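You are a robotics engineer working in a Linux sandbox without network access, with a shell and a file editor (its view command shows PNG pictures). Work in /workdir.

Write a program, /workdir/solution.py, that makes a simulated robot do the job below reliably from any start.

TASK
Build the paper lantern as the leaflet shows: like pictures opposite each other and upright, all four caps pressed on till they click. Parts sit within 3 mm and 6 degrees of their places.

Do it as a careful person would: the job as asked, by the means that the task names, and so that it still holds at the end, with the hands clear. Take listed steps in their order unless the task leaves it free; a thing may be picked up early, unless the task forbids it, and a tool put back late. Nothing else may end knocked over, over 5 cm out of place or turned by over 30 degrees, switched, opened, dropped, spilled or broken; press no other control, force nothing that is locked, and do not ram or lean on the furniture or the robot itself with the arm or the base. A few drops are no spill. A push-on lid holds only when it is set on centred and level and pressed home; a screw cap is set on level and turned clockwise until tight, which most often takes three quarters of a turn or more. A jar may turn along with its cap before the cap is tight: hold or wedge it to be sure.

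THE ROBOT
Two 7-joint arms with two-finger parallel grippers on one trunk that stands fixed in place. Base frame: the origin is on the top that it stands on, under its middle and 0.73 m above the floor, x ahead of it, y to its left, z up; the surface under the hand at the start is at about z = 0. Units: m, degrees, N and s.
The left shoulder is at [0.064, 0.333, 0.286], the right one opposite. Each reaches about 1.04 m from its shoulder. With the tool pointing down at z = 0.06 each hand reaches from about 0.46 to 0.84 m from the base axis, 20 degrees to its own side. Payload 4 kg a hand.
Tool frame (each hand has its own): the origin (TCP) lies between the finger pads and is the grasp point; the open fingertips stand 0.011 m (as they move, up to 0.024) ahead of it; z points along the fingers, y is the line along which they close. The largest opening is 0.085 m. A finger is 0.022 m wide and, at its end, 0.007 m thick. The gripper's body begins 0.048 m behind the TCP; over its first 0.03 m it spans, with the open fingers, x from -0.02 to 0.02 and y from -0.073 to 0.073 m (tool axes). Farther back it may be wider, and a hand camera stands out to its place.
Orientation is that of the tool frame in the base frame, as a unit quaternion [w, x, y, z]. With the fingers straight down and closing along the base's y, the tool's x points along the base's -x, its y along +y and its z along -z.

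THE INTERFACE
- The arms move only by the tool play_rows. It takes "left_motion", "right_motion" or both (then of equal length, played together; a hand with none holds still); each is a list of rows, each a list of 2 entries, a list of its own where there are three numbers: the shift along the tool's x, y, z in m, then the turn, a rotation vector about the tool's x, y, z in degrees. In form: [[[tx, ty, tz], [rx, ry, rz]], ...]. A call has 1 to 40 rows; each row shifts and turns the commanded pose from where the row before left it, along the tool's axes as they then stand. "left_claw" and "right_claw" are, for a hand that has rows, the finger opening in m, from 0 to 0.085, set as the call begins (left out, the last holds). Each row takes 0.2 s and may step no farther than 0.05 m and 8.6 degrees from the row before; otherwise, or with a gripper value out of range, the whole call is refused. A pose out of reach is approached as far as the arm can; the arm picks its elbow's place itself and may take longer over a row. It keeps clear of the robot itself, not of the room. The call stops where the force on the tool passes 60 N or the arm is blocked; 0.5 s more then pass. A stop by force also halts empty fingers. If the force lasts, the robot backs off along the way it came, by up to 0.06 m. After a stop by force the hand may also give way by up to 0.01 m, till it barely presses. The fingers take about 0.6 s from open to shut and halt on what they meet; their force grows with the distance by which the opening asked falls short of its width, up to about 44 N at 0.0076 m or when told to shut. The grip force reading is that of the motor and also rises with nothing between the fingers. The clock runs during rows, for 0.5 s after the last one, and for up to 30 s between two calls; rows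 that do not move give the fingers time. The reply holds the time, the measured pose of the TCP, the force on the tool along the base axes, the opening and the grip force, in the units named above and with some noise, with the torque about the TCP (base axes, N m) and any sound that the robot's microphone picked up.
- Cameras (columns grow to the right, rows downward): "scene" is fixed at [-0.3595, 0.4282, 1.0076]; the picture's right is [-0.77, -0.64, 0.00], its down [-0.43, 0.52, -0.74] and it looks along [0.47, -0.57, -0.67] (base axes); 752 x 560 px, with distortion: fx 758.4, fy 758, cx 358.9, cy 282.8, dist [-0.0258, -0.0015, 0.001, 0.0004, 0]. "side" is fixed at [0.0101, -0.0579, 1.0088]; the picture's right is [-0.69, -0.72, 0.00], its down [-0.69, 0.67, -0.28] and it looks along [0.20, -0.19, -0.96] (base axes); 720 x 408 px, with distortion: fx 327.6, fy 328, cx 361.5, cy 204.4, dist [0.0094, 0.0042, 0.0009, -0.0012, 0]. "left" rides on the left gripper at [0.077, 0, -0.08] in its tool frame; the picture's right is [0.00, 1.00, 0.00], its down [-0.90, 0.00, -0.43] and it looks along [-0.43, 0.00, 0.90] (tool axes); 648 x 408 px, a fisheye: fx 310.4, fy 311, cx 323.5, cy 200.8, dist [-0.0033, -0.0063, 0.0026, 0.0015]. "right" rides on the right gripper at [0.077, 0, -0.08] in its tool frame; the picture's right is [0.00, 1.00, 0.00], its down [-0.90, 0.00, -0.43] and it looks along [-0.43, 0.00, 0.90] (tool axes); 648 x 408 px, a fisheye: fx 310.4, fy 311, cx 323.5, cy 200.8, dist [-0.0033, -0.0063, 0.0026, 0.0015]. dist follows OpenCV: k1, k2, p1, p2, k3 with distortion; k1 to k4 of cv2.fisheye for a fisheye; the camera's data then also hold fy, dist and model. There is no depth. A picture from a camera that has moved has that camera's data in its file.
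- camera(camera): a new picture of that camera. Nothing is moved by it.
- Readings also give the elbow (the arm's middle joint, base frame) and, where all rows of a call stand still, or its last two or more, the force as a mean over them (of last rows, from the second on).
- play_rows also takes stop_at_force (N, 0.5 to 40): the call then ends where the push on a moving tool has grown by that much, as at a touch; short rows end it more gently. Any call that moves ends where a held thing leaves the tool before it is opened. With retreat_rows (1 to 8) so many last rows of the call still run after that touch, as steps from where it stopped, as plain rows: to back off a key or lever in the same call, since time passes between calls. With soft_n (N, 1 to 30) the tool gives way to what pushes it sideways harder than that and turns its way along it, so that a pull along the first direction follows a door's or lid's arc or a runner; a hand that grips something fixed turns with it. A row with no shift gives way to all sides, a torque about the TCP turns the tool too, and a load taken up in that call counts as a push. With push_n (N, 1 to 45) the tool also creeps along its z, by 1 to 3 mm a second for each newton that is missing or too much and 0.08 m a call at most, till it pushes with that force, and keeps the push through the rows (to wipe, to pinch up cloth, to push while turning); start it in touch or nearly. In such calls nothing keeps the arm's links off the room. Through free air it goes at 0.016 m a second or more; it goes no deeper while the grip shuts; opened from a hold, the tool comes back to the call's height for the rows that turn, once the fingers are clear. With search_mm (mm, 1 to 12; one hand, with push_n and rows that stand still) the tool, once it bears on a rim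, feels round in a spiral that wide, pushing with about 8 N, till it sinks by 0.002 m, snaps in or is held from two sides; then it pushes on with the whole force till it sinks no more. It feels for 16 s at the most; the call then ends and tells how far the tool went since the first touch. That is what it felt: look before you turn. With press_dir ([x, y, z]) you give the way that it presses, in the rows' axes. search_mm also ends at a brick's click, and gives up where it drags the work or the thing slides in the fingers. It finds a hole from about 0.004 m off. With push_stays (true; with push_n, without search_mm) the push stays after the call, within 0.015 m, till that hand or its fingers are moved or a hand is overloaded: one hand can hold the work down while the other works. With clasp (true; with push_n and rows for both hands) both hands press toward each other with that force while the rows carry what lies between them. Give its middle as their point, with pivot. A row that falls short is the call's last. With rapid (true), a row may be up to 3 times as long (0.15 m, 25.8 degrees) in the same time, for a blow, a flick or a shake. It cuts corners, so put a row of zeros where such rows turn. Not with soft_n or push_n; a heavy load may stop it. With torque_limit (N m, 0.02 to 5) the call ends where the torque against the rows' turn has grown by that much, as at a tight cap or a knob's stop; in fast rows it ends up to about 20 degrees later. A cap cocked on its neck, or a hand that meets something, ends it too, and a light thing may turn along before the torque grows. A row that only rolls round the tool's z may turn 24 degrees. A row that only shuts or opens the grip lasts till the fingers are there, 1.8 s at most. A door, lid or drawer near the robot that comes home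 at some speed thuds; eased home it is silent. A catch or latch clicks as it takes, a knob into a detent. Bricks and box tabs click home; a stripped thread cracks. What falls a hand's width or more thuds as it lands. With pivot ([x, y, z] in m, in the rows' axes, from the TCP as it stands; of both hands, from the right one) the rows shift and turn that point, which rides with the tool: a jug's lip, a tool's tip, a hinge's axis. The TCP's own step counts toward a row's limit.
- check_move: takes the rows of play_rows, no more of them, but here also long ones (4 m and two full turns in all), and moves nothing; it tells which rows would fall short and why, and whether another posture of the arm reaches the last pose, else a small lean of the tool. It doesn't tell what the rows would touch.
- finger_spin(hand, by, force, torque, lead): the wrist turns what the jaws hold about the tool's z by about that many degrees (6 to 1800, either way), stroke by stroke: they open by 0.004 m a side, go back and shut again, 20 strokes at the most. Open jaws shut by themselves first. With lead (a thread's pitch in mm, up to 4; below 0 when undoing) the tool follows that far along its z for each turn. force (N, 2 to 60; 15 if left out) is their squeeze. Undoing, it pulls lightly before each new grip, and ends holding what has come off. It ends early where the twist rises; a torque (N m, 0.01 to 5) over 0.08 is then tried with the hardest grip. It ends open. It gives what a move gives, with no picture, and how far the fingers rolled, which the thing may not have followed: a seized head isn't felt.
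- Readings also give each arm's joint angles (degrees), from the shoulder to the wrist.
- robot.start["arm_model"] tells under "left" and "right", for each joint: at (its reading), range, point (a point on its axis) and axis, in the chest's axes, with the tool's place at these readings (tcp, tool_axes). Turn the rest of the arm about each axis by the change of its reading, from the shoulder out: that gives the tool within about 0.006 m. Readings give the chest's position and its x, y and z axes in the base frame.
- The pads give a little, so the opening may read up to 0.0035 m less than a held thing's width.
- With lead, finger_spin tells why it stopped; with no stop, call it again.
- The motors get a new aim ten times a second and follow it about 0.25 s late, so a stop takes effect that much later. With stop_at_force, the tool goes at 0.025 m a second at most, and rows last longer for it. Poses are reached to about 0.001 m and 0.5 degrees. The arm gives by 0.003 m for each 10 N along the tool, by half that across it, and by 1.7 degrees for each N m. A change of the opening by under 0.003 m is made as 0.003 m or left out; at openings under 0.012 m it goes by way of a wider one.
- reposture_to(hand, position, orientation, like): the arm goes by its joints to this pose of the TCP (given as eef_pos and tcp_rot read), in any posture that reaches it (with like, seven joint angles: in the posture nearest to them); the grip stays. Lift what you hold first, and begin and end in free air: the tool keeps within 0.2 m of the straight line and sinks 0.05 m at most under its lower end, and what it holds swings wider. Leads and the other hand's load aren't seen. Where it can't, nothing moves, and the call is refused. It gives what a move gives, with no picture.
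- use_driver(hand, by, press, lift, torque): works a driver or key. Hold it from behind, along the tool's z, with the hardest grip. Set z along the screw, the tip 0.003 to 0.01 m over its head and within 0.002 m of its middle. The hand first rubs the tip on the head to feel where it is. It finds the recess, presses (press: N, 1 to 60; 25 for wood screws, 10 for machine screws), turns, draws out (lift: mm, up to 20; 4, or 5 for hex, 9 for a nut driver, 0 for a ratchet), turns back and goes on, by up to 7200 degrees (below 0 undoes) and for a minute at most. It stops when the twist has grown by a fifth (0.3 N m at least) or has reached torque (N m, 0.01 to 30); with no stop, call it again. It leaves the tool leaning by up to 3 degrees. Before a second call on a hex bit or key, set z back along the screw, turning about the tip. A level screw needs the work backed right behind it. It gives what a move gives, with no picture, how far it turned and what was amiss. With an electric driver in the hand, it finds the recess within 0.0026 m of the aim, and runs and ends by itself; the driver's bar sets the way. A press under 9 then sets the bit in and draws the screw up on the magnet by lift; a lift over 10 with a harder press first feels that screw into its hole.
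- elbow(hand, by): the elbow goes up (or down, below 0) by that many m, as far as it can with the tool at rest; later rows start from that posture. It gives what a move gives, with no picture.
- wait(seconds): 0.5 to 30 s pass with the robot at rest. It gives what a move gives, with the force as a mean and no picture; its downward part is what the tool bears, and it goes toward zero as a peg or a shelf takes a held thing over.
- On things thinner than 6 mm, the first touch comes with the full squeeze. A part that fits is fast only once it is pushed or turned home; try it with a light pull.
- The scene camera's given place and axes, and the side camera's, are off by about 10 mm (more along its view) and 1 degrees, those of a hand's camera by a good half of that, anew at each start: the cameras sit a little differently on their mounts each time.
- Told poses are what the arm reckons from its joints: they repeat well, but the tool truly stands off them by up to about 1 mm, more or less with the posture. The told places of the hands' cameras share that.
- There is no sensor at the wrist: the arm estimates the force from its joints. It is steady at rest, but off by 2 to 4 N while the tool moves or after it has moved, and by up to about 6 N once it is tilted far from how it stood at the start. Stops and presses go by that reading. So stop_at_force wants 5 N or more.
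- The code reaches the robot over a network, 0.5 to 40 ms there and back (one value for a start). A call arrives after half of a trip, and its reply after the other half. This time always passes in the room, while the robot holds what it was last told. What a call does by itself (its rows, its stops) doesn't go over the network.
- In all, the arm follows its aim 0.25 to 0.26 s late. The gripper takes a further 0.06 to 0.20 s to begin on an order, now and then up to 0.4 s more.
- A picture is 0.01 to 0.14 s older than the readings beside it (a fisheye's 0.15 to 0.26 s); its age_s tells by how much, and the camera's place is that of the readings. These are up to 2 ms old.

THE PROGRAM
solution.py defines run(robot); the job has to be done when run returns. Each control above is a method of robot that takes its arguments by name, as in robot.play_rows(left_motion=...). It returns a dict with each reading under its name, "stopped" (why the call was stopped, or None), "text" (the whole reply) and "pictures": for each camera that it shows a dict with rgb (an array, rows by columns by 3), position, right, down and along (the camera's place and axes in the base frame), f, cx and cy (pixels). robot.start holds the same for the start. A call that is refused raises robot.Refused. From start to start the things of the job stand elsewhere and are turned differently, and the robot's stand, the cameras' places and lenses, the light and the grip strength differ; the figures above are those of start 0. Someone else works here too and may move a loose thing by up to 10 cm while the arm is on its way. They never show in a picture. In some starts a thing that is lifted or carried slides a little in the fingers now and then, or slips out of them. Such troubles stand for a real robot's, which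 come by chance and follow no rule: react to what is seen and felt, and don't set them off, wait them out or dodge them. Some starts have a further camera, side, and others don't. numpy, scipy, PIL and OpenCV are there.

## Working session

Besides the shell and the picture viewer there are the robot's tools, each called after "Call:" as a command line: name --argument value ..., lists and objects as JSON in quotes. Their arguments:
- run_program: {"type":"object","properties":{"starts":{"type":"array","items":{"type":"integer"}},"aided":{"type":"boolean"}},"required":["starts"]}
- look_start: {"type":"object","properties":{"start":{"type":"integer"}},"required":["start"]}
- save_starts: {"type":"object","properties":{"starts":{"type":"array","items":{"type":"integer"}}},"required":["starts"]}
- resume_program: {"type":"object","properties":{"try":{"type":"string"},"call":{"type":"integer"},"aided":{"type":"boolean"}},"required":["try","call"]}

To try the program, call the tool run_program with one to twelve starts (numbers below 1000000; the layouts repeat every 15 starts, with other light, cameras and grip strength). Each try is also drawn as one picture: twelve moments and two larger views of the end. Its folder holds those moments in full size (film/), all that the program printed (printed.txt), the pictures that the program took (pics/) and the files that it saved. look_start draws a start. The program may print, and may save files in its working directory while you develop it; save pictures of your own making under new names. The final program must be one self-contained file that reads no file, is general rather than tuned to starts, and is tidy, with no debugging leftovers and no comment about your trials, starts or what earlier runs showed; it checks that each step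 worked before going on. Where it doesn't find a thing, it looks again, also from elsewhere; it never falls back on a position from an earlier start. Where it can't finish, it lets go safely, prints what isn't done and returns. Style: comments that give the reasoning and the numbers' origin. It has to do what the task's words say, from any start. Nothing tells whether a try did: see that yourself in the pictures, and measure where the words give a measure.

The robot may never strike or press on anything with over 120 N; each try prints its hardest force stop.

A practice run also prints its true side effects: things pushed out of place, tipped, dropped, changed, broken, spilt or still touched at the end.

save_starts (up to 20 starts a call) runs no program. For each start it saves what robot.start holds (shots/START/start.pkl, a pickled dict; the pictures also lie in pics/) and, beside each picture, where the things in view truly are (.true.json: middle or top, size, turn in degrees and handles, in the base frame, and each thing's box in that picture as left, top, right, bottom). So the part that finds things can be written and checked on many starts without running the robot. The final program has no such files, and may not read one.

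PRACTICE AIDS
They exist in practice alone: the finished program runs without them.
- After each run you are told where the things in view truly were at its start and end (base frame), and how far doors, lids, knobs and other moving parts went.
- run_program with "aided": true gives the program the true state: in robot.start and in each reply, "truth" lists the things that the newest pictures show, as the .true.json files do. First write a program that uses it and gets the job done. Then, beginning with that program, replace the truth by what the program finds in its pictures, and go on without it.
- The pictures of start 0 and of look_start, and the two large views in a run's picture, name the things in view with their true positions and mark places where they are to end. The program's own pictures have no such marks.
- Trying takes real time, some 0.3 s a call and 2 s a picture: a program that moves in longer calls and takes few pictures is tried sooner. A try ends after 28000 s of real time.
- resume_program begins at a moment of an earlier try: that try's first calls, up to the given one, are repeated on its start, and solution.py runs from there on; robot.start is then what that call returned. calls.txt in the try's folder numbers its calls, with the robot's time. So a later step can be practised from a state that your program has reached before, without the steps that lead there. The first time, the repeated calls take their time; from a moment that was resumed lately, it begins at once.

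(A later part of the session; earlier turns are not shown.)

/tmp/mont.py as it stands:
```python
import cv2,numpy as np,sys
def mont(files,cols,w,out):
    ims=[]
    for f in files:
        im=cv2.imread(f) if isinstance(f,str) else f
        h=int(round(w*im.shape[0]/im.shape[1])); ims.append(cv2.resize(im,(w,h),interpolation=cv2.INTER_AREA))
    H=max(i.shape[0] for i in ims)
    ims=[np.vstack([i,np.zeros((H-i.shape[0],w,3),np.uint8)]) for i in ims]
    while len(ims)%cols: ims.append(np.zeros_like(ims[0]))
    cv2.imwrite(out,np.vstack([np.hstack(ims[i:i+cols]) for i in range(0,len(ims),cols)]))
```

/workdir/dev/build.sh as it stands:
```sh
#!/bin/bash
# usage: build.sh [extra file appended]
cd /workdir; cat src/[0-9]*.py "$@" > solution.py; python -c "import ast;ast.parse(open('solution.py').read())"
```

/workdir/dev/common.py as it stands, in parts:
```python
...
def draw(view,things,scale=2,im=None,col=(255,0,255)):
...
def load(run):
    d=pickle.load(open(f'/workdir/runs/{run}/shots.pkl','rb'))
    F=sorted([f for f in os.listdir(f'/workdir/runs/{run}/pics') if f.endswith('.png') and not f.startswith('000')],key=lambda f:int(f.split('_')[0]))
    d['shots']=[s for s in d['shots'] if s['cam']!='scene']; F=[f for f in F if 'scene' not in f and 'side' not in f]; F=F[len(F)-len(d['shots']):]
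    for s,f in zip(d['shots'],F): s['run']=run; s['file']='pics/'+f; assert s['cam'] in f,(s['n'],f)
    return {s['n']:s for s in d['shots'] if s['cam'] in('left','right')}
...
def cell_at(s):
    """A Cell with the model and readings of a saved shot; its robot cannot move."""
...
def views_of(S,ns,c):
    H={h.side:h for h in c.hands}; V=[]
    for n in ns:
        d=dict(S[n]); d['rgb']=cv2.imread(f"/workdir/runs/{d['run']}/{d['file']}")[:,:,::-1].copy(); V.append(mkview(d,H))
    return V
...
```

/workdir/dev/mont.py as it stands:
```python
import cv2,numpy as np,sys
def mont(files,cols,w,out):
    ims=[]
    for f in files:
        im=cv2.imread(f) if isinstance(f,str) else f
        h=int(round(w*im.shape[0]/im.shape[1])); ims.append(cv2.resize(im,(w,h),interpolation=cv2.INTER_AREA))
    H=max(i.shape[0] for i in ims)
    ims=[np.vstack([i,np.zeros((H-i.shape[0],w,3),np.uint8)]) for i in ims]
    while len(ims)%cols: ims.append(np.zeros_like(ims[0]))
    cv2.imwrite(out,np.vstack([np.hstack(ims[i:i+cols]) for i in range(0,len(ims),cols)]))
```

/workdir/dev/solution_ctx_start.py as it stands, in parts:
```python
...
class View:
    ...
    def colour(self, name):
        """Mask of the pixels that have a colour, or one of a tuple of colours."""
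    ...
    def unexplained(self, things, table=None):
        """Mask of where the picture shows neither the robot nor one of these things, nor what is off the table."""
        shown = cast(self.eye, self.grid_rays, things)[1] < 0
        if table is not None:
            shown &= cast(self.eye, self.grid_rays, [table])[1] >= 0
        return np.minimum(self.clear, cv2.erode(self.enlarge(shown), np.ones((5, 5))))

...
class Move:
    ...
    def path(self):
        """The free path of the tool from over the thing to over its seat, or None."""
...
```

Call:
run_program --starts '[1008,1009,1010,1011,1012,1013,1014,1015]' --aided false

```text
start 1008: the program ran to its end; ended at 1210 s after 987 calls; force stops 0; side effects: none; picture: runs/048_start1008/film.png
truly, at the start (base frame, m): lantern base middle [0.468, 0.016, 0.013], turned 157.0 degrees; battery candle middle [0.621, -0.165, 0.036], turned -122.0 degrees; grooved post middle [0.37, 0.16, 0.095], turned 90.0 degrees; grooved post middle [0.37, 0.21, 0.095], turned -180.0 degrees; grooved post middle [0.37, 0.26, 0.095], turned 90.0 degrees; grooved post middle [0.37, 0.31, 0.095], turned 0.0 degrees; toadstool panel middle [0.506, -0.322, 0.071], turned 57.0 degrees; fir panel middle [0.468, -0.297, 0.071], turned 57.0 degrees; toadstool panel middle [0.393, -0.249, 0.071], turned 57.0 degrees; fir panel middle [0.431, -0.273, 0.071], turned 57.0 degrees; crown frame middle [0.51, 0.35, 0.006], turned 96.0 degrees; post cap middle [0.639, 0.172, 0.011], turned 50.0 degrees; post cap middle [0.618, -0.009, 0.011], turned 107.0 degrees; post cap middle [0.409, -0.129, 0.011], turned -164.0 degrees; post cap middle [0.636, 0.055, 0.011], turned 165.0 degrees; panel rack middle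 [0.451, -0.286, 0.014], turned 57.0 degrees
truly, at the end (base frame, m): lantern base middle [0.467, 0.016, 0.013], turned 157.0 degrees; battery candle middle [0.467, 0.016, 0.052], turned -86.0 degrees; grooved post middle [0.543, 0.047, 0.097], turned 157.0 degrees; grooved post middle [0.436, 0.092, 0.097], turned -113.0 degrees; grooved post middle [0.498, -0.06, 0.097], turned 68.0 degrees; grooved post middle [0.391, -0.015, 0.097], turned -23.0 degrees; toadstool panel middle [0.52, -0.007, 0.091], turned 67.0 degrees; fir panel middle [0.444, -0.038, 0.091], turned 157.0 degrees; toadstool panel middle [0.414, 0.039, 0.091], turned 67.0 degrees; fir panel middle [0.49, 0.07, 0.091], turned 157.0 degrees; crown frame middle [0.467, 0.016, 0.163], turned 67.0 degrees; post cap middle [0.436, 0.092, 0.18], turned 28.0 degrees; post cap middle [0.498, -0.06, 0.18], turned 117.0 degrees; post cap middle [0.391, -0.015, 0.18], turned -157.0 degrees; post cap middle [0.543, 0.047, 0.18], turned 174.0 degrees
Going on after this: the left hand does not come to its place
Going on after this: the left hand does not come to its place
Going on after this: the left hand does not come to its place
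The lantern is built.

start 1009: the program ran to its end; ended at 1837 s after 1258 calls; force stops 0; side effects: none; picture: runs/048_start1009/film.png
truly, at the start (base frame, m): lantern base middle [0.105, -0.169, 0.013], turned -96.0 degrees; battery candle middle [-0.049, -0.154, 0.036], turned 4.0 degrees; grooved post middle [0.178, -0.407, 0.095], turned -61.0 degrees; grooved post middle [0.202, -0.451, 0.095], turned 29.0 degrees; grooved post middle [0.226, -0.495, 0.095], turned -61.0 degrees; grooved post middle [0.25, -0.538, 0.095], turned -151.0 degrees; toadstool panel middle [0.098, 0.025, 0.071], turned -92.0 degrees; fir panel middle [0.143, 0.023, 0.071], turned -92.0 degrees; toadstool panel middle [0.233, 0.02, 0.071], turned -92.0 degrees; fir panel middle [0.188, 0.022, 0.071], turned -92.0 degrees; crown frame middle [0.032, -0.529, 0.006], turned 106.0 degrees; post cap middle [-0.027, -0.314, 0.011], turned -84.0 degrees; post cap middle [0.26, -0.26, 0.011], turned 152.0 degrees; post cap middle [0.247, -0.12, 0.011], turned 151.0 degrees; post cap middle [-0.108, -0.333, 0.011], turned -5.0 degrees; paper lantern leaflet middle [0.407, -0.204, 0.133], turned -90.0 degrees
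truly, at the end (base frame, m): lantern base middle [0.105, -0.169, 0.013], turned -96.0 degrees; battery candle middle [0.105, -0.169, 0.052], turned 26.0 degrees; grooved post middle [0.041, -0.22, 0.097], turned -5.0 degrees; grooved post middle [0.169, -0.117, 0.097], turned 174.0 degrees; grooved post middle [0.157, -0.233, 0.097], turned 84.0 degrees; grooved post middle [0.054, -0.105, 0.097], turned -96.0 degrees; toadstool panel middle [0.047, -0.163, 0.091], turned -96.0 degrees; fir panel middle [0.099, -0.226, 0.091], turned -6.0 degrees; toadstool panel middle [0.163, -0.175, 0.091], turned -96.0 degrees; fir panel middle [0.111, -0.111, 0.091], turned 174.0 degrees; crown frame middle [0.105, -0.169, 0.163], turned -96.0 degrees; post cap middle [0.041, -0.22, 0.18], turned -62.0 degrees; post cap middle [0.157, -0.233, 0.18], turned 143.0 degrees; post cap middle [0.169, -0.117, 0.18], turned 145.0 degrees; post cap middle [0.054, -0.105, 0.18], turned -65.0 degrees
Going on after this: the post is not where it was put
Going on after this: the post lay awkwardly and had to be pushed aside
Going on after this: the right hand did not arrive: stopped in row 18 (right hand): the arm was blocked (upper arm on something outside); the commanded pose is now the measured one
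Going on after this: the post does not sit right
Going on after this: the left arm cannot bring the panel to its place that way
The lantern is built.

start 1010: the program ran to its end; ended at 1041 s after 836 calls; force stops 0; side effects: none; picture: runs/048_start1010/film.png
truly, at the start (base frame, m): lantern base middle [0.403, 0.237, 0.013], turned -160.0 degrees; battery candle middle [0.371, -0.004, 0.036], turned -135.0 degrees; grooved post middle [0.453, 0.424, 0.095], turned 49.0 degrees; grooved post middle [0.487, 0.462, 0.095], turned 139.0 degrees; grooved post middle [0.52, 0.499, 0.095], turned 49.0 degrees; grooved post middle [0.553, 0.537, 0.095], turned -41.0 degrees; toadstool panel middle [0.242, 0.024, 0.071], turned 64.0 degrees; fir panel middle [0.201, 0.044, 0.071], turned 64.0 degrees; toadstool panel middle [0.12, 0.083, 0.071], turned 64.0 degrees; fir panel middle [0.16, 0.063, 0.071], turned 64.0 degrees; crown frame middle [0.689, 0.441, 0.006], turned -24.0 degrees; post cap middle [0.221, 0.211, 0.011], turned -88.0 degrees; post cap middle [0.452, 0.093, 0.011], turned 66.0 degrees; post cap middle [0.507, 0.322, 0.011], turned -109.0 degrees; post cap middle [0.468, 0.043, 0.011], turned -26.0 degrees; paper lantern leaflet middle [0.259, 0.551, 0.133], turned 36.0 degrees
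truly, at the end (base frame, m): lantern base middle [0.403, 0.237, 0.013], turned -160.0 degrees; battery candle middle [0.403, 0.237, 0.052], turned -116.0 degrees; grooved post middle [0.478, 0.202, 0.097], turned 110.0 degrees; grooved post middle [0.438, 0.311, 0.097], turned -160.0 degrees; grooved post middle [0.368, 0.163, 0.097], turned 21.0 degrees; grooved post middle [0.329, 0.272, 0.097], turned -70.0 degrees; toadstool panel middle [0.384, 0.292, 0.091], turned -160.0 degrees; fir panel middle [0.458, 0.257, 0.091], turned 110.0 degrees; toadstool panel middle [0.422, 0.182, 0.091], turned -160.0 degrees; fir panel middle [0.348, 0.217, 0.091], turned 110.0 degrees; crown frame middle [0.403, 0.237, 0.163], turned -70.0 degrees; post cap middle [0.329, 0.272, 0.18], turned -98.0 degrees; post cap middle [0.368, 0.163, 0.18], turned 55.0 degrees; post cap middle [0.438, 0.311, 0.18], turned -120.0 degrees; post cap middle [0.477, 0.202, 0.18], turned -6.0 degrees; paper lantern leaflet middle [0.259, 0.551, 0.133], turned 36.0 degrees
The lantern is built.

start 1011: the program ran to its end; ended at 1192 s after 894 calls; force stops 0; side effects: none; picture: runs/048_start1011/film.png
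truly, at the start (base frame, m): lantern base middle [0.384, -0.021, 0.013], turned 14.0 degrees; battery candle middle [0.523, 0.038, 0.036], turned -4.0 degrees; grooved post middle [0.327, 0.203, 0.095], turned 71.0 degrees; grooved post middle [0.343, 0.25, 0.095], turned 161.0 degrees; grooved post middle [0.36, 0.297, 0.095], turned 71.0 degrees; grooved post middle [0.376, 0.344, 0.095], turned -19.0 degrees; toadstool panel middle [0.599, -0.292, 0.071], turned 85.0 degrees; fir panel middle [0.554, -0.288, 0.071], turned 85.0 degrees; toadstool panel middle [0.464, -0.28, 0.071], turned 85.0 degrees; fir panel middle [0.509, -0.284, 0.071], turned 85.0 degrees; crown frame middle [0.525, 0.17, 0.006], turned -89.0 degrees; post cap middle [0.657, 0.088, 0.011], turned 124.0 degrees; post cap middle [0.56, -0.032, 0.011], turned 48.0 degrees; post cap middle [0.66, 0.025, 0.011], turned 83.0 degrees; post cap middle [0.593, -0.158, 0.011], turned 120.0 degrees; panel rack middle [0.533, -0.287, 0.014], turned 85.0 degrees
truly, at the end (base frame, m): lantern base middle [0.384, -0.021, 0.013], turned 14.0 degrees; battery candle middle [0.383, -0.021, 0.052], turned -4.0 degrees; grooved post middle [0.454, -0.064, 0.097], turned 104.0 degrees; grooved post middle [0.427, 0.049, 0.097], turned -165.0 degrees; grooved post middle [0.341, -0.092, 0.097], turned 14.0 degrees; grooved post middle [0.314, 0.021, 0.097], turned -75.0 degrees; toadstool panel middle [0.398, -0.078, 0.091], turned -166.0 degrees; fir panel middle [0.44, -0.007, 0.091], turned 103.0 degrees; toadstool panel middle [0.369, 0.035, 0.091], turned -166.0 degrees; fir panel middle [0.328, -0.035, 0.091], turned 104.0 degrees; crown frame middle [0.384, -0.021, 0.163], turned -166.0 degrees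; post cap middle [0.427, 0.049, 0.18], turned 108.0 degrees; post cap middle [0.341, -0.092, 0.18], turned 63.0 degrees; post cap middle [0.314, 0.021, 0.18], turned 68.0 degrees; post cap middle [0.454, -0.064, 0.18], turned 135.0 degrees
Going on after this: the candle is not where it was
The lantern is built.

start 1012: the program ran to its end; ended at 1692 s after 1151 calls; force stops 0; side effects: none; picture: runs/048_start1012/film.png
truly, at the start (base frame, m): lantern base middle [0.194, 0.023, 0.013], turned -86.0 degrees; battery candle middle [0.1, 0.238, 0.036], turned 103.0 degrees; grooved post middle [0.273, -0.106, 0.095], turned -104.0 degrees; grooved post middle [0.262, -0.154, 0.095], turned -14.0 degrees; grooved post middle [0.25, -0.203, 0.095], turned -104.0 degrees; grooved post middle [0.238, -0.251, 0.095], turned 166.0 degrees; toadstool panel middle [0.211, 0.319, 0.071], turned -98.0 degrees; fir panel middle [0.256, 0.313, 0.071], turned -98.0 degrees; toadstool panel middle [0.345, 0.3, 0.071], turned -98.0 degrees; fir panel middle [0.3, 0.306, 0.071], turned -98.0 degrees; crown frame middle [0.062, -0.174, 0.006], turned -9.0 degrees; post cap middle [0.313, -0.04, 0.011], turned -19.0 degrees; post cap middle [0.302, 0.195, 0.011], turned -24.0 degrees; post cap middle [0.251, 0.175, 0.011], turned -55.0 degrees; post cap middle [0.356, -0.234, 0.011], turned 75.0 degrees; paper lantern leaflet middle [0.501, -0.015, 0.133], turned -89.0 degrees
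truly, at the end (base frame, m): lantern base middle [0.194, 0.023, 0.013], turned -86.0 degrees; battery candle middle [0.195, 0.023, 0.052], turned 107.0 degrees; grooved post middle [0.132, 0.077, 0.097], turned -86.0 degrees; grooved post middle [0.255, -0.031, 0.097], turned 95.0 degrees; grooved post middle [0.14, -0.038, 0.097], turned 5.0 degrees; grooved post middle [0.248, 0.084, 0.097], turned -176.0 degrees; toadstool panel middle [0.197, -0.035, 0.091], turned -176.0 degrees; fir panel middle [0.136, 0.019, 0.091], turned -86.0 degrees; toadstool panel middle [0.19, 0.081, 0.091], turned -176.0 degrees; fir panel middle [0.251, 0.027, 0.091], turned -86.0 degrees; crown frame middle [0.194, 0.023, 0.163], turned 4.0 degrees; post cap middle [0.248, 0.084, 0.18], turned 42.0 degrees; post cap middle [0.14, -0.038, 0.18], turned -20.0 degrees; post cap middle [0.132, 0.077, 0.18], turned -50.0 degrees; post cap middle [0.255, -0.031, 0.18], turned 79.0 degrees
Going on after this: the candle is not where it was
Going on after this: the panel slipped out of the left hand
Going on after this: the panel is not where it was
Going on after this: the cap is not where it was
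Going on after this: the cap slipped out of the left hand
The lantern is built.

start 1013: the program ran to its end; ended at 1359 s after 1009 calls; force stops 0; side effects: none; picture: runs/048_start1013/film.png
truly, at the start (base frame, m): lantern base middle [0.155, -0.179, 0.013], turned 5.0 degrees; battery candle middle [0.012, -0.128, 0.036], turned 60.0 degrees; grooved post middle [0.322, -0.449, 0.095], turned -93.0 degrees; grooved post middle [0.319, -0.499, 0.095], turned -3.0 degrees; grooved post middle [0.316, -0.548, 0.095], turned -93.0 degrees; grooved post middle [0.313, -0.598, 0.095], turned 177.0 degrees; toadstool panel middle [0.177, 0.03, 0.071], turned -105.0 degrees; fir panel middle [0.22, 0.018, 0.071], turned -105.0 degrees; toadstool panel middle [0.307, -0.005, 0.071], turned -105.0 degrees; fir panel middle [0.264, 0.006, 0.071], turned -105.0 degrees; crown frame middle [0.166, -0.621, 0.006], turned -92.0 degrees; post cap middle [0.097, 0.043, 0.011], turned 124.0 degrees; post cap middle [0.156, -0.393, 0.011], turned 160.0 degrees; post cap middle [0.221, -0.34, 0.011], turned -11.0 degrees; post cap middle [-0.015, -0.251, 0.011], turned 71.0 degrees; post rack middle [0.318, -0.524, 0.012], turned -93.0 degrees
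truly, at the end (base frame, m): lantern base middle [0.155, -0.179, 0.013], turned 5.0 degrees; battery candle middle [0.155, -0.179, 0.052], turned 64.0 degrees; grooved post middle [0.092, -0.127, 0.097], turned -85.0 degrees; grooved post middle [0.102, -0.242, 0.097], turned 5.0 degrees; grooved post middle [0.217, -0.232, 0.097], turned 95.0 degrees; grooved post middle [0.208, -0.117, 0.097], turned -175.0 degrees; toadstool panel middle [0.15, -0.121, 0.091], turned -175.0 degrees; fir panel middle [0.097, -0.184, 0.091], turned -85.0 degrees; toadstool panel middle [0.159, -0.237, 0.091], turned -175.0 degrees; fir panel middle [0.213, -0.174, 0.091], turned -85.0 degrees; crown frame middle [0.155, -0.179, 0.163], turned 5.0 degrees; post cap middle [0.092, -0.127, 0.18], turned 130.0 degrees; post cap middle [0.208, -0.117, 0.18], turned 165.0 degrees; post cap middle [0.217, -0.232, 0.18], turned 16.0 degrees; post cap middle [0.102, -0.242, 0.18], turned 46.0 degrees
Going on after this: the post slipped out of the right hand
The lantern is built.

start 1014: the program ran to its end; ended at 1082 s after 854 calls; force stops 0; side effects: none; picture: runs/048_start1014/film.png
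truly, at the start (base frame, m): lantern base middle [0.512, -0.057, 0.013], turned -75.0 degrees; battery candle middle [0.661, -0.127, 0.036], turned -7.0 degrees; grooved post middle [0.309, 0.137, 0.095], turned 73.0 degrees; grooved post middle [0.324, 0.185, 0.095], turned 163.0 degrees; grooved post middle [0.338, 0.233, 0.095], turned 73.0 degrees; grooved post middle [0.353, 0.281, 0.095], turned -17.0 degrees; toadstool panel middle [0.438, -0.26, 0.071], turned 93.0 degrees; fir panel middle [0.394, -0.263, 0.071], turned 93.0 degrees; toadstool panel middle [0.304, -0.268, 0.071], turned 93.0 degrees; fir panel middle [0.349, -0.265, 0.071], turned 93.0 degrees; crown frame middle [0.487, 0.253, 0.006], turned 8.0 degrees; post cap middle [0.615, 0.299, 0.011], turned 11.0 degrees; post cap middle [0.547, 0.127, 0.011], turned 114.0 degrees; post cap middle [0.6, 0.102, 0.011], turned -14.0 degrees; post cap middle [0.493, 0.08, 0.011], turned 6.0 degrees; panel rack middle [0.373, -0.264, 0.014], turned 93.0 degrees
truly, at the end (base frame, m): lantern base middle [0.512, -0.057, 0.013], turned -75.0 degrees; battery candle middle [0.512, -0.057, 0.052], turned 12.0 degrees; grooved post middle [0.583, -0.098, 0.097], turned 105.0 degrees; grooved post middle [0.471, -0.128, 0.097], turned 15.0 degrees; grooved post middle [0.553, 0.014, 0.097], turned -165.0 degrees; grooved post middle [0.441, -0.016, 0.097], turned -75.0 degrees; toadstool panel middle [0.528, -0.113, 0.091], turned -165.0 degrees; fir panel middle [0.569, -0.042, 0.091], turned 105.0 degrees; toadstool panel middle [0.496, -0.001, 0.091], turned 15.0 degrees; fir panel middle [0.456, -0.072, 0.091], turned 105.0 degrees; crown frame middle [0.512, -0.057, 0.163], turned 15.0 degrees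; post cap middle [0.471, -0.128, 0.18], turned -33.0 degrees; post cap middle [0.554, 0.014, 0.182], turned 97.0 degrees; post cap middle [0.583, -0.098, 0.18], turned -28.0 degrees; post cap middle [0.441, -0.016, 0.18], turned -9.0 degrees
The lantern is built.

start 1015: the program ran to its end; ended at 1200 s after 889 calls; force stops 0; side effects: none; picture: runs/048_start1015/film.png
truly, at the start (base frame, m): lantern base middle [0.221, -0.105, 0.013], turned -5.0 degrees; battery candle middle [0.09, -0.098, 0.036], turned 118.0 degrees; grooved post middle [0.354, -0.318, 0.095], turned -97.0 degrees; grooved post middle [0.348, -0.368, 0.095], turned -7.0 degrees; grooved post middle [0.343, -0.418, 0.095], turned -97.0 degrees; grooved post middle [0.337, -0.467, 0.095], turned 173.0 degrees; toadstool panel middle [0.156, 0.078, 0.071], turned -72.0 degrees; fir panel middle [0.199, 0.093, 0.071], turned -72.0 degrees; toadstool panel middle [0.284, 0.121, 0.071], turned -72.0 degrees; fir panel middle [0.242, 0.107, 0.071], turned -72.0 degrees; crown frame middle [0.189, -0.524, 0.006], turned 26.0 degrees; post cap middle [0.069, -0.155, 0.011], turned 77.0 degrees; post cap middle [-0.004, -0.251, 0.011], turned -174.0 degrees; post cap middle [-0.017, -0.349, 0.011], turned 29.0 degrees; post cap middle [0.258, -0.308, 0.011], turned 138.0 degrees; lantern paper carton middle [0.55, -0.68, 0.018], turned -101.0 degrees
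truly, at the end (base frame, m): lantern base middle [0.22, -0.105, 0.013], turned -5.0 degrees; battery candle middle [0.22, -0.105, 0.052], turned 142.0 degrees; grooved post middle [0.158, -0.157, 0.097], turned -5.0 degrees; grooved post middle [0.273, -0.167, 0.097], turned 85.0 degrees; grooved post middle [0.283, -0.052, 0.097], turned 175.0 degrees; grooved post middle [0.168, -0.042, 0.097], turned -95.0 degrees; toadstool panel middle [0.277, -0.109, 0.091], turned -95.0 degrees; fir panel middle [0.225, -0.047, 0.091], turned -5.0 degrees; toadstool panel middle [0.162, -0.1, 0.091], turned -95.0 degrees; fir panel middle [0.215, -0.162, 0.091], turned 175.0 degrees; crown frame middle [0.221, -0.104, 0.163], turned -5.0 degrees; post cap middle [0.168, -0.042, 0.18], turned 102.0 degrees; post cap middle [0.283, -0.052, 0.18], turned 0.0 degrees; post cap middle [0.273, -0.167, 0.18], turned 113.0 degrees; post cap middle [0.158, -0.157, 0.18], turned 133.0 degrees
The lantern is built.
```

```bash
cd /workdir && cp solution.py dev/solution_run048.py && ls runs/048_start1009 | head; grep -n "blocked" runs/048_start1009/calls.txt | head; grep -c "snap" runs/048_start1014/calls.txt; sed -n 1,3p runs/048_start1009/calls.txt | cut -c1-400
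```

```text
calls.txt
film
film.png
pics
printed.txt
solution.py
0
1 0.1 s check_move
2 1.8 s play_rows
3 1.9 s check_move
```

View /workdir/runs/048_start1009/film.png

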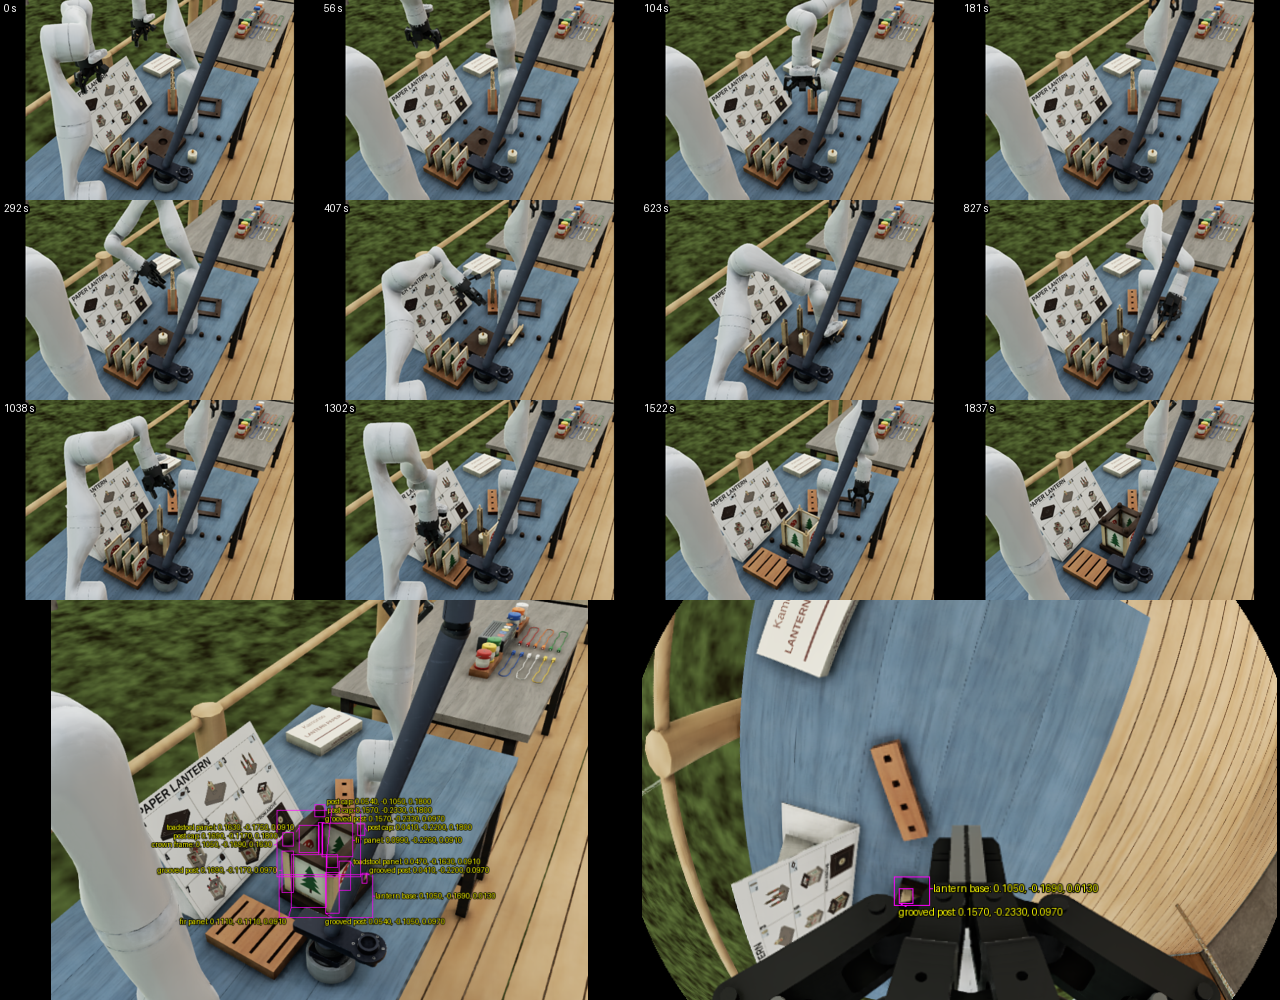

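```bash
cd /workdir && dev/build.sh dev/trace.py
```

```text
(no output)
```

Call:
run_program --starts '[1009,1008,1014]' --aided true

```text
start 1009: the program ran to its end; ended at 1207 s after 830 calls; force stops 0; side effects: none; picture: runs/049_start1009/film.png
truly, at the start (base frame, m): lantern base middle [0.105, -0.169, 0.013], turned -96.0 degrees; battery candle middle [-0.049, -0.154, 0.036], turned 4.0 degrees; grooved post middle [0.178, -0.407, 0.095], turned -61.0 degrees; grooved post middle [0.202, -0.451, 0.095], turned 29.0 degrees; grooved post middle [0.226, -0.495, 0.095], turned -61.0 degrees; grooved post middle [0.25, -0.538, 0.095], turned -151.0 degrees; toadstool panel middle [0.098, 0.025, 0.071], turned -92.0 degrees; fir panel middle [0.143, 0.023, 0.071], turned -92.0 degrees; toadstool panel middle [0.233, 0.02, 0.071], turned -92.0 degrees; fir panel middle [0.188, 0.022, 0.071], turned -92.0 degrees; crown frame middle [0.032, -0.529, 0.006], turned 106.0 degrees; post cap middle [-0.027, -0.314, 0.011], turned -84.0 degrees; post cap middle [0.26, -0.26, 0.011], turned 152.0 degrees; post cap middle [0.247, -0.12, 0.011], turned 151.0 degrees; post cap middle [-0.108, -0.333, 0.011], turned -5.0 degrees; paper lantern leaflet middle [0.407, -0.204, 0.133], turned -90.0 degrees
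truly, at the end (base frame, m): lantern base middle [0.105, -0.169, 0.013], turned -96.0 degrees; battery candle middle [0.104, -0.168, 0.052], turned 25.0 degrees; grooved post middle [0.041, -0.221, 0.097], turned -6.0 degrees; grooved post middle [0.169, -0.117, 0.097], turned 174.0 degrees; grooved post middle [0.156, -0.233, 0.097], turned 84.0 degrees; grooved post middle [0.054, -0.105, 0.097], turned -96.0 degrees; toadstool panel middle [0.047, -0.163, 0.091], turned -96.0 degrees; fir panel middle [0.11, -0.111, 0.091], turned 174.0 degrees; toadstool panel middle [0.162, -0.174, 0.091], turned -96.0 degrees; fir panel middle [0.098, -0.227, 0.091], turned 174.0 degrees; crown frame middle [0.259, -0.219, 0.027], turned -92.0 degrees; post cap middle [-0.027, -0.314, 0.011], turned -84.0 degrees; post cap middle [0.26, -0.26, 0.011], turned 152.0 degrees; post cap middle [0.247, -0.12, 0.011], turned 151.0 degrees; post cap middle [-0.108, -0.333, 0.011], turned -5.0 degrees

start 1008: the program ran to its end; ended at 1140 s after 911 calls; force stops 0; side effects: none; picture: runs/049_start1008/film.png
truly, at the start (base frame, m): lantern base middle [0.468, 0.016, 0.013], turned 157.0 degrees; battery candle middle [0.621, -0.165, 0.036], turned -122.0 degrees; grooved post middle [0.37, 0.16, 0.095], turned 90.0 degrees; grooved post middle [0.37, 0.21, 0.095], turned -180.0 degrees; grooved post middle [0.37, 0.26, 0.095], turned 90.0 degrees; grooved post middle [0.37, 0.31, 0.095], turned 0.0 degrees; toadstool panel middle [0.506, -0.322, 0.071], turned 57.0 degrees; fir panel middle [0.468, -0.297, 0.071], turned 57.0 degrees; toadstool panel middle [0.393, -0.249, 0.071], turned 57.0 degrees; fir panel middle [0.431, -0.273, 0.071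], turned 57.0 degrees; crown frame middle [0.51, 0.35, 0.006], turned 96.0 degrees; post cap middle [0.639, 0.172, 0.011], turned 50.0 degrees; post cap middle [0.618, -0.009, 0.011], turned 107.0 degrees; post cap middle [0.409, -0.129, 0.011], turned -164.0 degrees; post cap middle [0.636, 0.055, 0.011], turned 165.0 degrees; panel rack middle [0.451, -0.286, 0.014], turned 57.0 degrees
truly, at the end (base frame, m): lantern base middle [0.468, 0.016, 0.013], turned 157.0 degrees; battery candle middle [0.467, 0.016, 0.052], turned -89.0 degrees; grooved post middle [0.391, -0.014, 0.097], turned -23.0 degrees; grooved post middle [0.437, 0.092, 0.097], turned -114.0 degrees; grooved post middle [0.544, 0.046, 0.097], turned 157.0 degrees; grooved post middle [0.498, -0.061, 0.097], turned 65.0 degrees; toadstool panel middle [0.521, -0.008, 0.091], turned 66.0 degrees; fir panel middle [0.445, -0.037, 0.091], turned 157.0 degrees; toadstool panel middle [0.414, 0.039, 0.091], turned 66.0 degrees; fir panel middle [0.491, 0.069, 0.091], turned 156.0 degrees; crown frame middle [0.468, 0.016, 0.163], turned 67.0 degrees; post cap middle [0.437, 0.092, 0.182], turned 27.0 degrees; post cap middle [0.498, -0.061, 0.18], turned 109.0 degrees; post cap middle [0.391, -0.014, 0.18], turned -158.0 degrees; post cap middle [0.544, 0.046, 0.18], turned 172.0 degrees

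start 1014: the program ran to its end; ended at 1155 s after 879 calls; force stops 0; side effects: none; picture: runs/049_start1014/film.png
truly, at the start (base frame, m): lantern base middle [0.512, -0.057, 0.013], turned -75.0 degrees; battery candle middle [0.661, -0.127, 0.036], turned -7.0 degrees; grooved post middle [0.309, 0.137, 0.095], turned 73.0 degrees; grooved post middle [0.324, 0.185, 0.095], turned 163.0 degrees; grooved post middle [0.338, 0.233, 0.095], turned 73.0 degrees; grooved post middle [0.353, 0.281, 0.095], turned -17.0 degrees; toadstool panel middle [0.438, -0.26, 0.071], turned 93.0 degrees; fir panel middle [0.394, -0.263, 0.071], turned 93.0 degrees; toadstool panel middle [0.304, -0.268, 0.071], turned 93.0 degrees; fir panel middle [0.349, -0.265, 0.071], turned 93.0 degrees; crown frame middle [0.487, 0.253, 0.006], turned 8.0 degrees; post cap middle [0.615, 0.299, 0.011], turned 11.0 degrees; post cap middle [0.547, 0.127, 0.011], turned 114.0 degrees; post cap middle [0.6, 0.102, 0.011], turned -14.0 degrees; post cap middle [0.493, 0.08, 0.011], turned 6.0 degrees; panel rack middle [0.373, -0.264, 0.014], turned 93.0 degrees
truly, at the end (base frame, m): lantern base middle [0.512, -0.057, 0.013], turned -75.0 degrees; battery candle middle [0.513, -0.057, 0.052], turned 10.0 degrees; grooved post middle [0.583, -0.098, 0.097], turned 105.0 degrees; grooved post middle [0.471, -0.128, 0.097], turned 15.0 degrees; grooved post middle [0.553, 0.014, 0.097], turned -165.0 degrees; grooved post middle [0.441, -0.017, 0.097], turned -75.0 degrees; toadstool panel middle [0.528, -0.113, 0.091], turned -165.0 degrees; fir panel middle [0.568, -0.043, 0.091], turned 105.0 degrees; toadstool panel middle [0.497, -0.001, 0.091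], turned 15.0 degrees; fir panel middle [0.456, -0.073, 0.091], turned 105.0 degrees; crown frame middle [0.512, -0.057, 0.163], turned -75.0 degrees; post cap middle [0.472, -0.128, 0.182], turned -34.0 degrees; post cap middle [0.553, 0.014, 0.18], turned 97.0 degrees; post cap middle [0.583, -0.099, 0.18], turned -32.0 degrees; post cap middle [0.441, -0.017, 0.18], turned -10.0 degrees
```

```bash
cd /workdir && python dev/judge.py 049 220 | grep -v "heard"; grep -n "MOVE.*crown" -A60 runs/049_start1009/printed.txt | cut -c1-200 | head -120
```

```text
== 049_start1008 OK ['real time 821 s, cpu 127 s']
    Going on after this: the fingers met something on their way to the crown
    The lantern is built.
== 049_start1009 BAD 5 [('crown frame', [0.259, -0.219, 0.027], -92.0, 164.0), ('post cap', [-0.027, -0.314, 0.011], -84.0, 0.0)] ['real time 841 s, cpu 188 s']
      [494] CHECK left hand would fall short: row 29 (row 29: the arm would meet the other arm; short by 0.088 m and 0.0 degrees; another posture of the arm reaches the last pose) joints [78.5, 23.7, -0.6, 99.0, 3.8, 72.1, 1
    Going on after this: the left arm cannot bring the panel to its place that way
      [636] t=867.4 play_rows stopped in row 4 (right hand): the held thing left the tool; [] [-0.0378, -0.5649, 0.1565] F [0.5, 0.5, 1.1] 0.0 16.6
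    Going on after this: the crown slipped out of the right hand
      [693] t=978.0 play_rows stopped in row 31 (right hand): the held thing left the tool [] [0.2103, -0.2053, 0.2685] F [1.2, -0.4, -0.6] 0.0 16.2
    Going on after this: the crown slipped out of the right hand
    Cannot finish: a crown is nowhere to be seen
    Not done: put in 1 crown, put in 4 cap
== 049_start1014 OK ['real time 840 s, cpu 137 s']
    Going on after this: the base is not where it was
    The lantern is built.
118:MOVE [611] t=810 right crown [ 0.031 -0.529  0.   ] to base cost 78 lean 15/15 cpu 24.5
119-    [619] fetch crown(1) 0.91 by [0.1 0.3 0. ] 0.3 err [-0.4  0.3  0.1] -0.5 t0 
120-    [634] look_at_held crown(1) 0.90 by [ 0.2 -1.1  0.6] 0.4 err [-0.6  0.1  0.8] -0.5 t0 
121-  [636] t=867.4 play_rows stopped in row 4 (right hand): the held thing left the tool; [] [-0.0378, -0.5649, 0.1565] F [0.5, 0.5, 1.1] 0.0 16.6
122-Going on after this: the crown slipped out of the right hand
123-    [654] find crown(1) 0.94 by [ -14.9   -1.4 -127.4] 179.7 err [-0.1 -0.   0.1] -0.4 t0 
124-    [654] find crown(1) 0.00 by [-90.  -39.3  69.9] 117.8 err [-90.1 -39.3  70. ] 3.4 t0 
125-    [654] find crown(1) 0.01 by [-4.7  9.7 22.2] 22.9 err [-94.8 -29.5  92.2] 3.8 t0 
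126-    [654] find crown(1) 0.01 by [185.9 137.7   0. ] 126.0 err [95.8 98.5 70. ] 30.3 t0 
127-    [654] find crown(1) 0.03 by [-0.2 -1.7 17.3] 6.8 err [95.6 96.7 87.3] -40.5 t0 
128-    [674] confirm crown(1) 0.87 by [-0.3 -0.1  0. ] 0.1 err [-0.4 -0.1  0.1] -0.3 t0 
129-    [674] review post rack(1) 0.81 by [1.4 0.9 0. ] 0.1 
130-    [674] review cap(1) 0.82 by [-0.4  0.8  0. ] 0.0 err [-0.9  0.9 -0. ] -0.3 t0 
131-    [674] review cap(1) 0.86 by [-0.5  0.7  0. ] 0.0 err [-0.6  0.9 -0. ] -0.3 t0 
132:MOVE [674] t=928 right crown [ 0.005 -0.548  0.   ] to base cost 78 lean 15/15 cpu 23.5
133-    [678] fetch crown(1) 0.93 by [ 0.5 -0.   0. ] 0.2 err [ 0.1 -0.2  0.1] -0.5 t0 
134-    [691] look_at_held crown(1) 0.91 by [-0.3  0.1  0.3] 0.5 err [-0.3 -0.5  0.6] -0.2 t0 
135-  [693] t=978.0 play_rows stopped in row 31 (right hand): the held thing left the tool [] [0.2103, -0.2053, 0.2685] F [1.2, -0.4, -0.6] 0.0 16.2
136-Going on after this: the crown slipped out of the right hand
137-    [714] find crown(1) 0.14 by [  59.3  -28.4 -170.1] 134.0 err [-46.9   4.8  49. ] 3.3 t164 
138-    [714] find crown(1) 0.13 by [ 2.  -8.6  9.6] 12.9 err [-44.9  -3.9  58.6] 1.5 t164 
139-    [714] find crown(1) 0.02 by [ 72.1 109.5  -0. ] 110.4 err [ 25.2 114.3  49. ] -32.9 t164 
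140-    [714] find crown(1) 0.04 by [-2.4 -5.6 49.8] 27.8 err [ 22.8 108.6  98.8] -25.9 t164 
141-    [714] find crown(1) 0.01 by [-347.9 -230.3   -0. ] 136.9 err [-322.7 -116.    49. ] -41.7 t164 
142-    [714] find crown(1) 0.01 by [-1.2  1.4  3.3] 4.1 err [-323.9 -114.6   52.3] -43.1 t164 
143-    [714] review panel rack(1) 0.72 by [ 2.2 -0.6  0. ] 0.2 
144-    [714] review base(10) 0.65 by [0.  0.2 0. ] 0.2 err [-0.6  0.7  0.1] -0.3 t0 
145-    [714] review cap(1) 0.75 by [ 0.4 -0.5  0. ] 0.0 err [ 0.7  0.7 -0. ] -0.4 t0 
146-    [714] review cap(1) 0.65 by [-0.6 -0.6  0. ] 0.0 err [-0.4 -0.8 -0. ] -0.1 t0 
147-    [714] find crown(1) 0.13 by [  60.1  -28.4 -170.1] 133.7 err [-46.1   4.8  49. ] 2.8 t164 
148-    [714] find crown(1) 0.13 by [ 1.3 -8.6  9.6] 12.8 err [-44.9  -3.8  58.6] 1.5 t164 
149-    [714] find crown(1) 0.01 by [72.5 93.3 -0. ] 114.4 err [26.4 98.1 49. ] 39.0 t164 
150-    [714] find crown(1) 0.04 by [ 2.4  7.  74.1] 17.4 err [ 28.7 105.1 123.1] 34.3 t164 
151-    [714] find crown(1) 0.01 by [-350.9 -216.3   -0. ] 141.7 err [-324.5 -118.2   49. ] -41.9 t164 
152-    [714] find crown(1) 0.01 by [-1.   0.7  2.4] 5.7 err [-325.5 -117.5   51.4] 44.4 t164 
153-    [749] find crown(1) 0.09 by [ 164.6  -34.7 -170.1] 165.8 err [58.4 -1.5 49. ] 1.8 t164 
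154-    [749] find crown(1) 0.09 by [-8.8  3.3 28.3] 5.7 err [49.6  1.8 77.3] -17.4 t164 
155-    [749] find crown(1) 0.08 by [-113.    15.8   -0. ] 180.0 err [-54.6  14.3  49. ] -16.8 t164 
156-    [749] find crown(1) 0.11 by [ 1.4 -5.9  8.4] 4.8 err [-53.1   8.4  57.4] -32.2 t164 
157-    [749] find crown(1) 0.03 by [-191.6  -42.8    0. ] 180.0 err [-246.2  -28.5   49. ] 37.6 t164 
158-    [749] find crown(1) 0.00 by [  2.5  -3.5 184.7] 10.4 err [-243.7  -32.   233.7] 27.7 t164 
159-    [784] find crown(1) 0.08 by [ 164.5  -34.5 -170.1] 165.6 err [58.3 -1.4 49. ] 27.7 t164 
160-    [784] find crown(1) 0.07 by [-0.1 -7.8 33. ] 9.5 err [58.3 -9.1 82. ] 42.2 t164 
161-    [784] find crown(1) 0.09 by [-109.6   31.3    0. ] 1.9 err [-51.2  29.9  49. ] -5.8 t164 
162-    [784] find crown(1) 0.11 by [ 1.5 -8.9  8.9] 14.7 err [-49.8  21.   57.9] 3.3 t164 
163-    [784] find crown(1) 0.08 by [-131.    28.5   -0. ] 169.8 err [-182.2   58.4   49. ] -12.1 t164 
164-    [784] find crown(1) 0.01 by [  1.5  -1.1 158.4] 6.4 err [-180.8   57.3  207.4] -12.6 t164 
165-    [828] find crown(1) 0.08 by [ 164.9  -34.9 -170.1] 91.4 err [58.7 -1.7 49. ] 35.7 t164 
166-    [828] find crown(1) 0.08 by [-1.  -0.5 14.5] 2.4 err [57.6 -2.2 63.5] -15.2 t164 
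167-    [828] find crown(1) 0.10 by [-110.2    5.4    0. ] 7.6 err [-51.6   3.7  49. ] 19.8 t164 
168-    [828] find crown(1) 0.10 by [-0.1  7.   3.9] 5.9 err [-51.6  10.8  52.9] 13.7 t164 
169-    [828] find crown(1) 0.09 by [-130.    54.5    0. ] 91.7 err [-181.6   58.3   49. ] -11.7 t164 
170-    [828] find crown(1) 0.01 by [ -6.9  -6.5 164.9] 7.6 err [-188.5   51.8  213.9] -8.9 t164 
171-Cannot finish: a crown is nowhere to be seen
172-Not done: put in 1 crown, put in 4 cap
173-END lantern base [0.105, -0.169, 0.013] -96.0 0
174-END battery candle [0.104, -0.168, 0.052] 25.0 0
175-END grooved post [0.041, -0.221, 0.097] -6.0 0
176-END grooved post [0.169, -0.117, 0.097] 174.0 0
177-END grooved post [0.156, -0.233, 0.097] 84.0 0
178-END grooved post [0.054, -0.105, 0.097] -96.0 0
179-END toadstool panel [0.047, -0.163, 0.091] -96.0 0
180-END fir panel [0.11, -0.111, 0.091] 174.0 0
181-END toadstool panel [0.162, -0.174, 0.091] -96.0 0
182-END fir panel [0.098, -0.227, 0.091] 174.0 0
183-END crown frame [0.259, -0.219, 0.027] -92.0 164
184-END post cap [-0.027, -0.314, 0.011] -84.0 0
185-END post cap [0.26, -0.26, 0.011] 152.0 0
186-END post cap [0.247, -0.12, 0.011] 151.0 0
187-END post cap [-0.108, -0.333, 0.011] -5.0 0
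188-real time 841 s, cpu 188 s
189-                                                                                                                                                                                                    
```

View /workdir/runs/049_start1009/film.png

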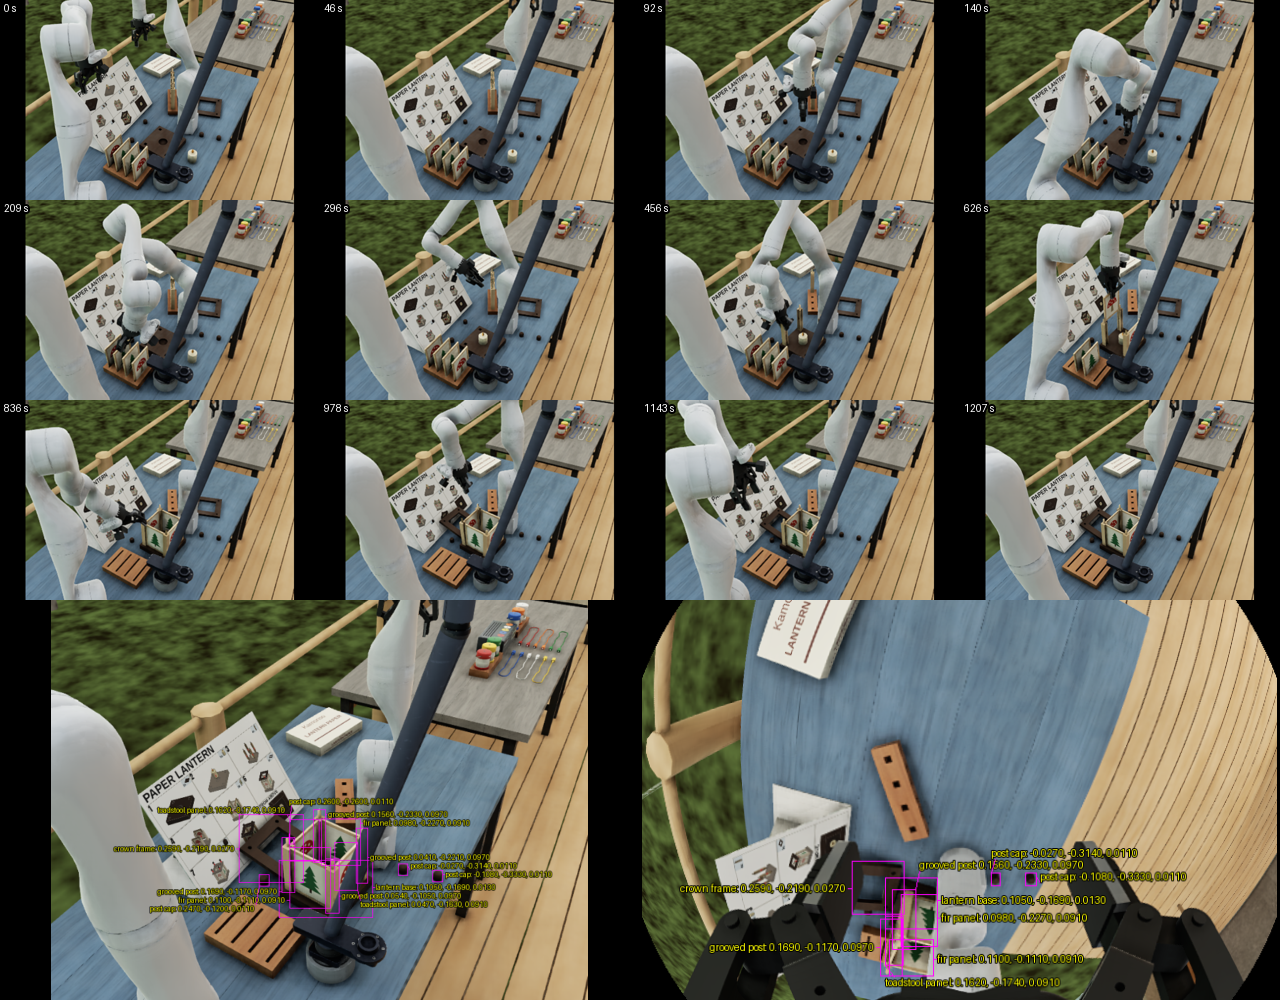

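```bash
cd /workdir && dev/build.sh && cat > /tmp/a.py <<'E'
import sys; sys.path.insert(0,'dev')
from common import *
S=load('049_start1009'); ns=[n for n in S if 693<n<=714]; print(ns)
c=cell_at(S[ns[-1]]); V=views_of(S,ns,c); print([t.kind for t in c.things])
ims=[]
for v in V:
    im=draw(v,c.things,1); m=v.unexplained([t for t in c.things if t.tone=='brown' or t.kind=='leaflet'])
    ims+= [im, np.uint8(v.colour('brown')[...,None]*(m[...,None]/255*np.array([1,1,0])+np.array([0,0,1])))]
cv2.imwrite('/tmp/a.png',np.vstack([np.hstack(ims[i:i+2]) for i in range(0,len(ims),2)]))
E
OPENBLAS_NUM_THREADS=1 python /tmp/a.py
```

```text
[703, 710, 714]
['leaflet', 'panel rack', 'panel', 'panel', 'panel', 'panel', 'post rack', 'post', 'post', 'post', 'post', 'base', 'paper box', 'candle', 'cap', 'cap', 'cap', 'cap']
```

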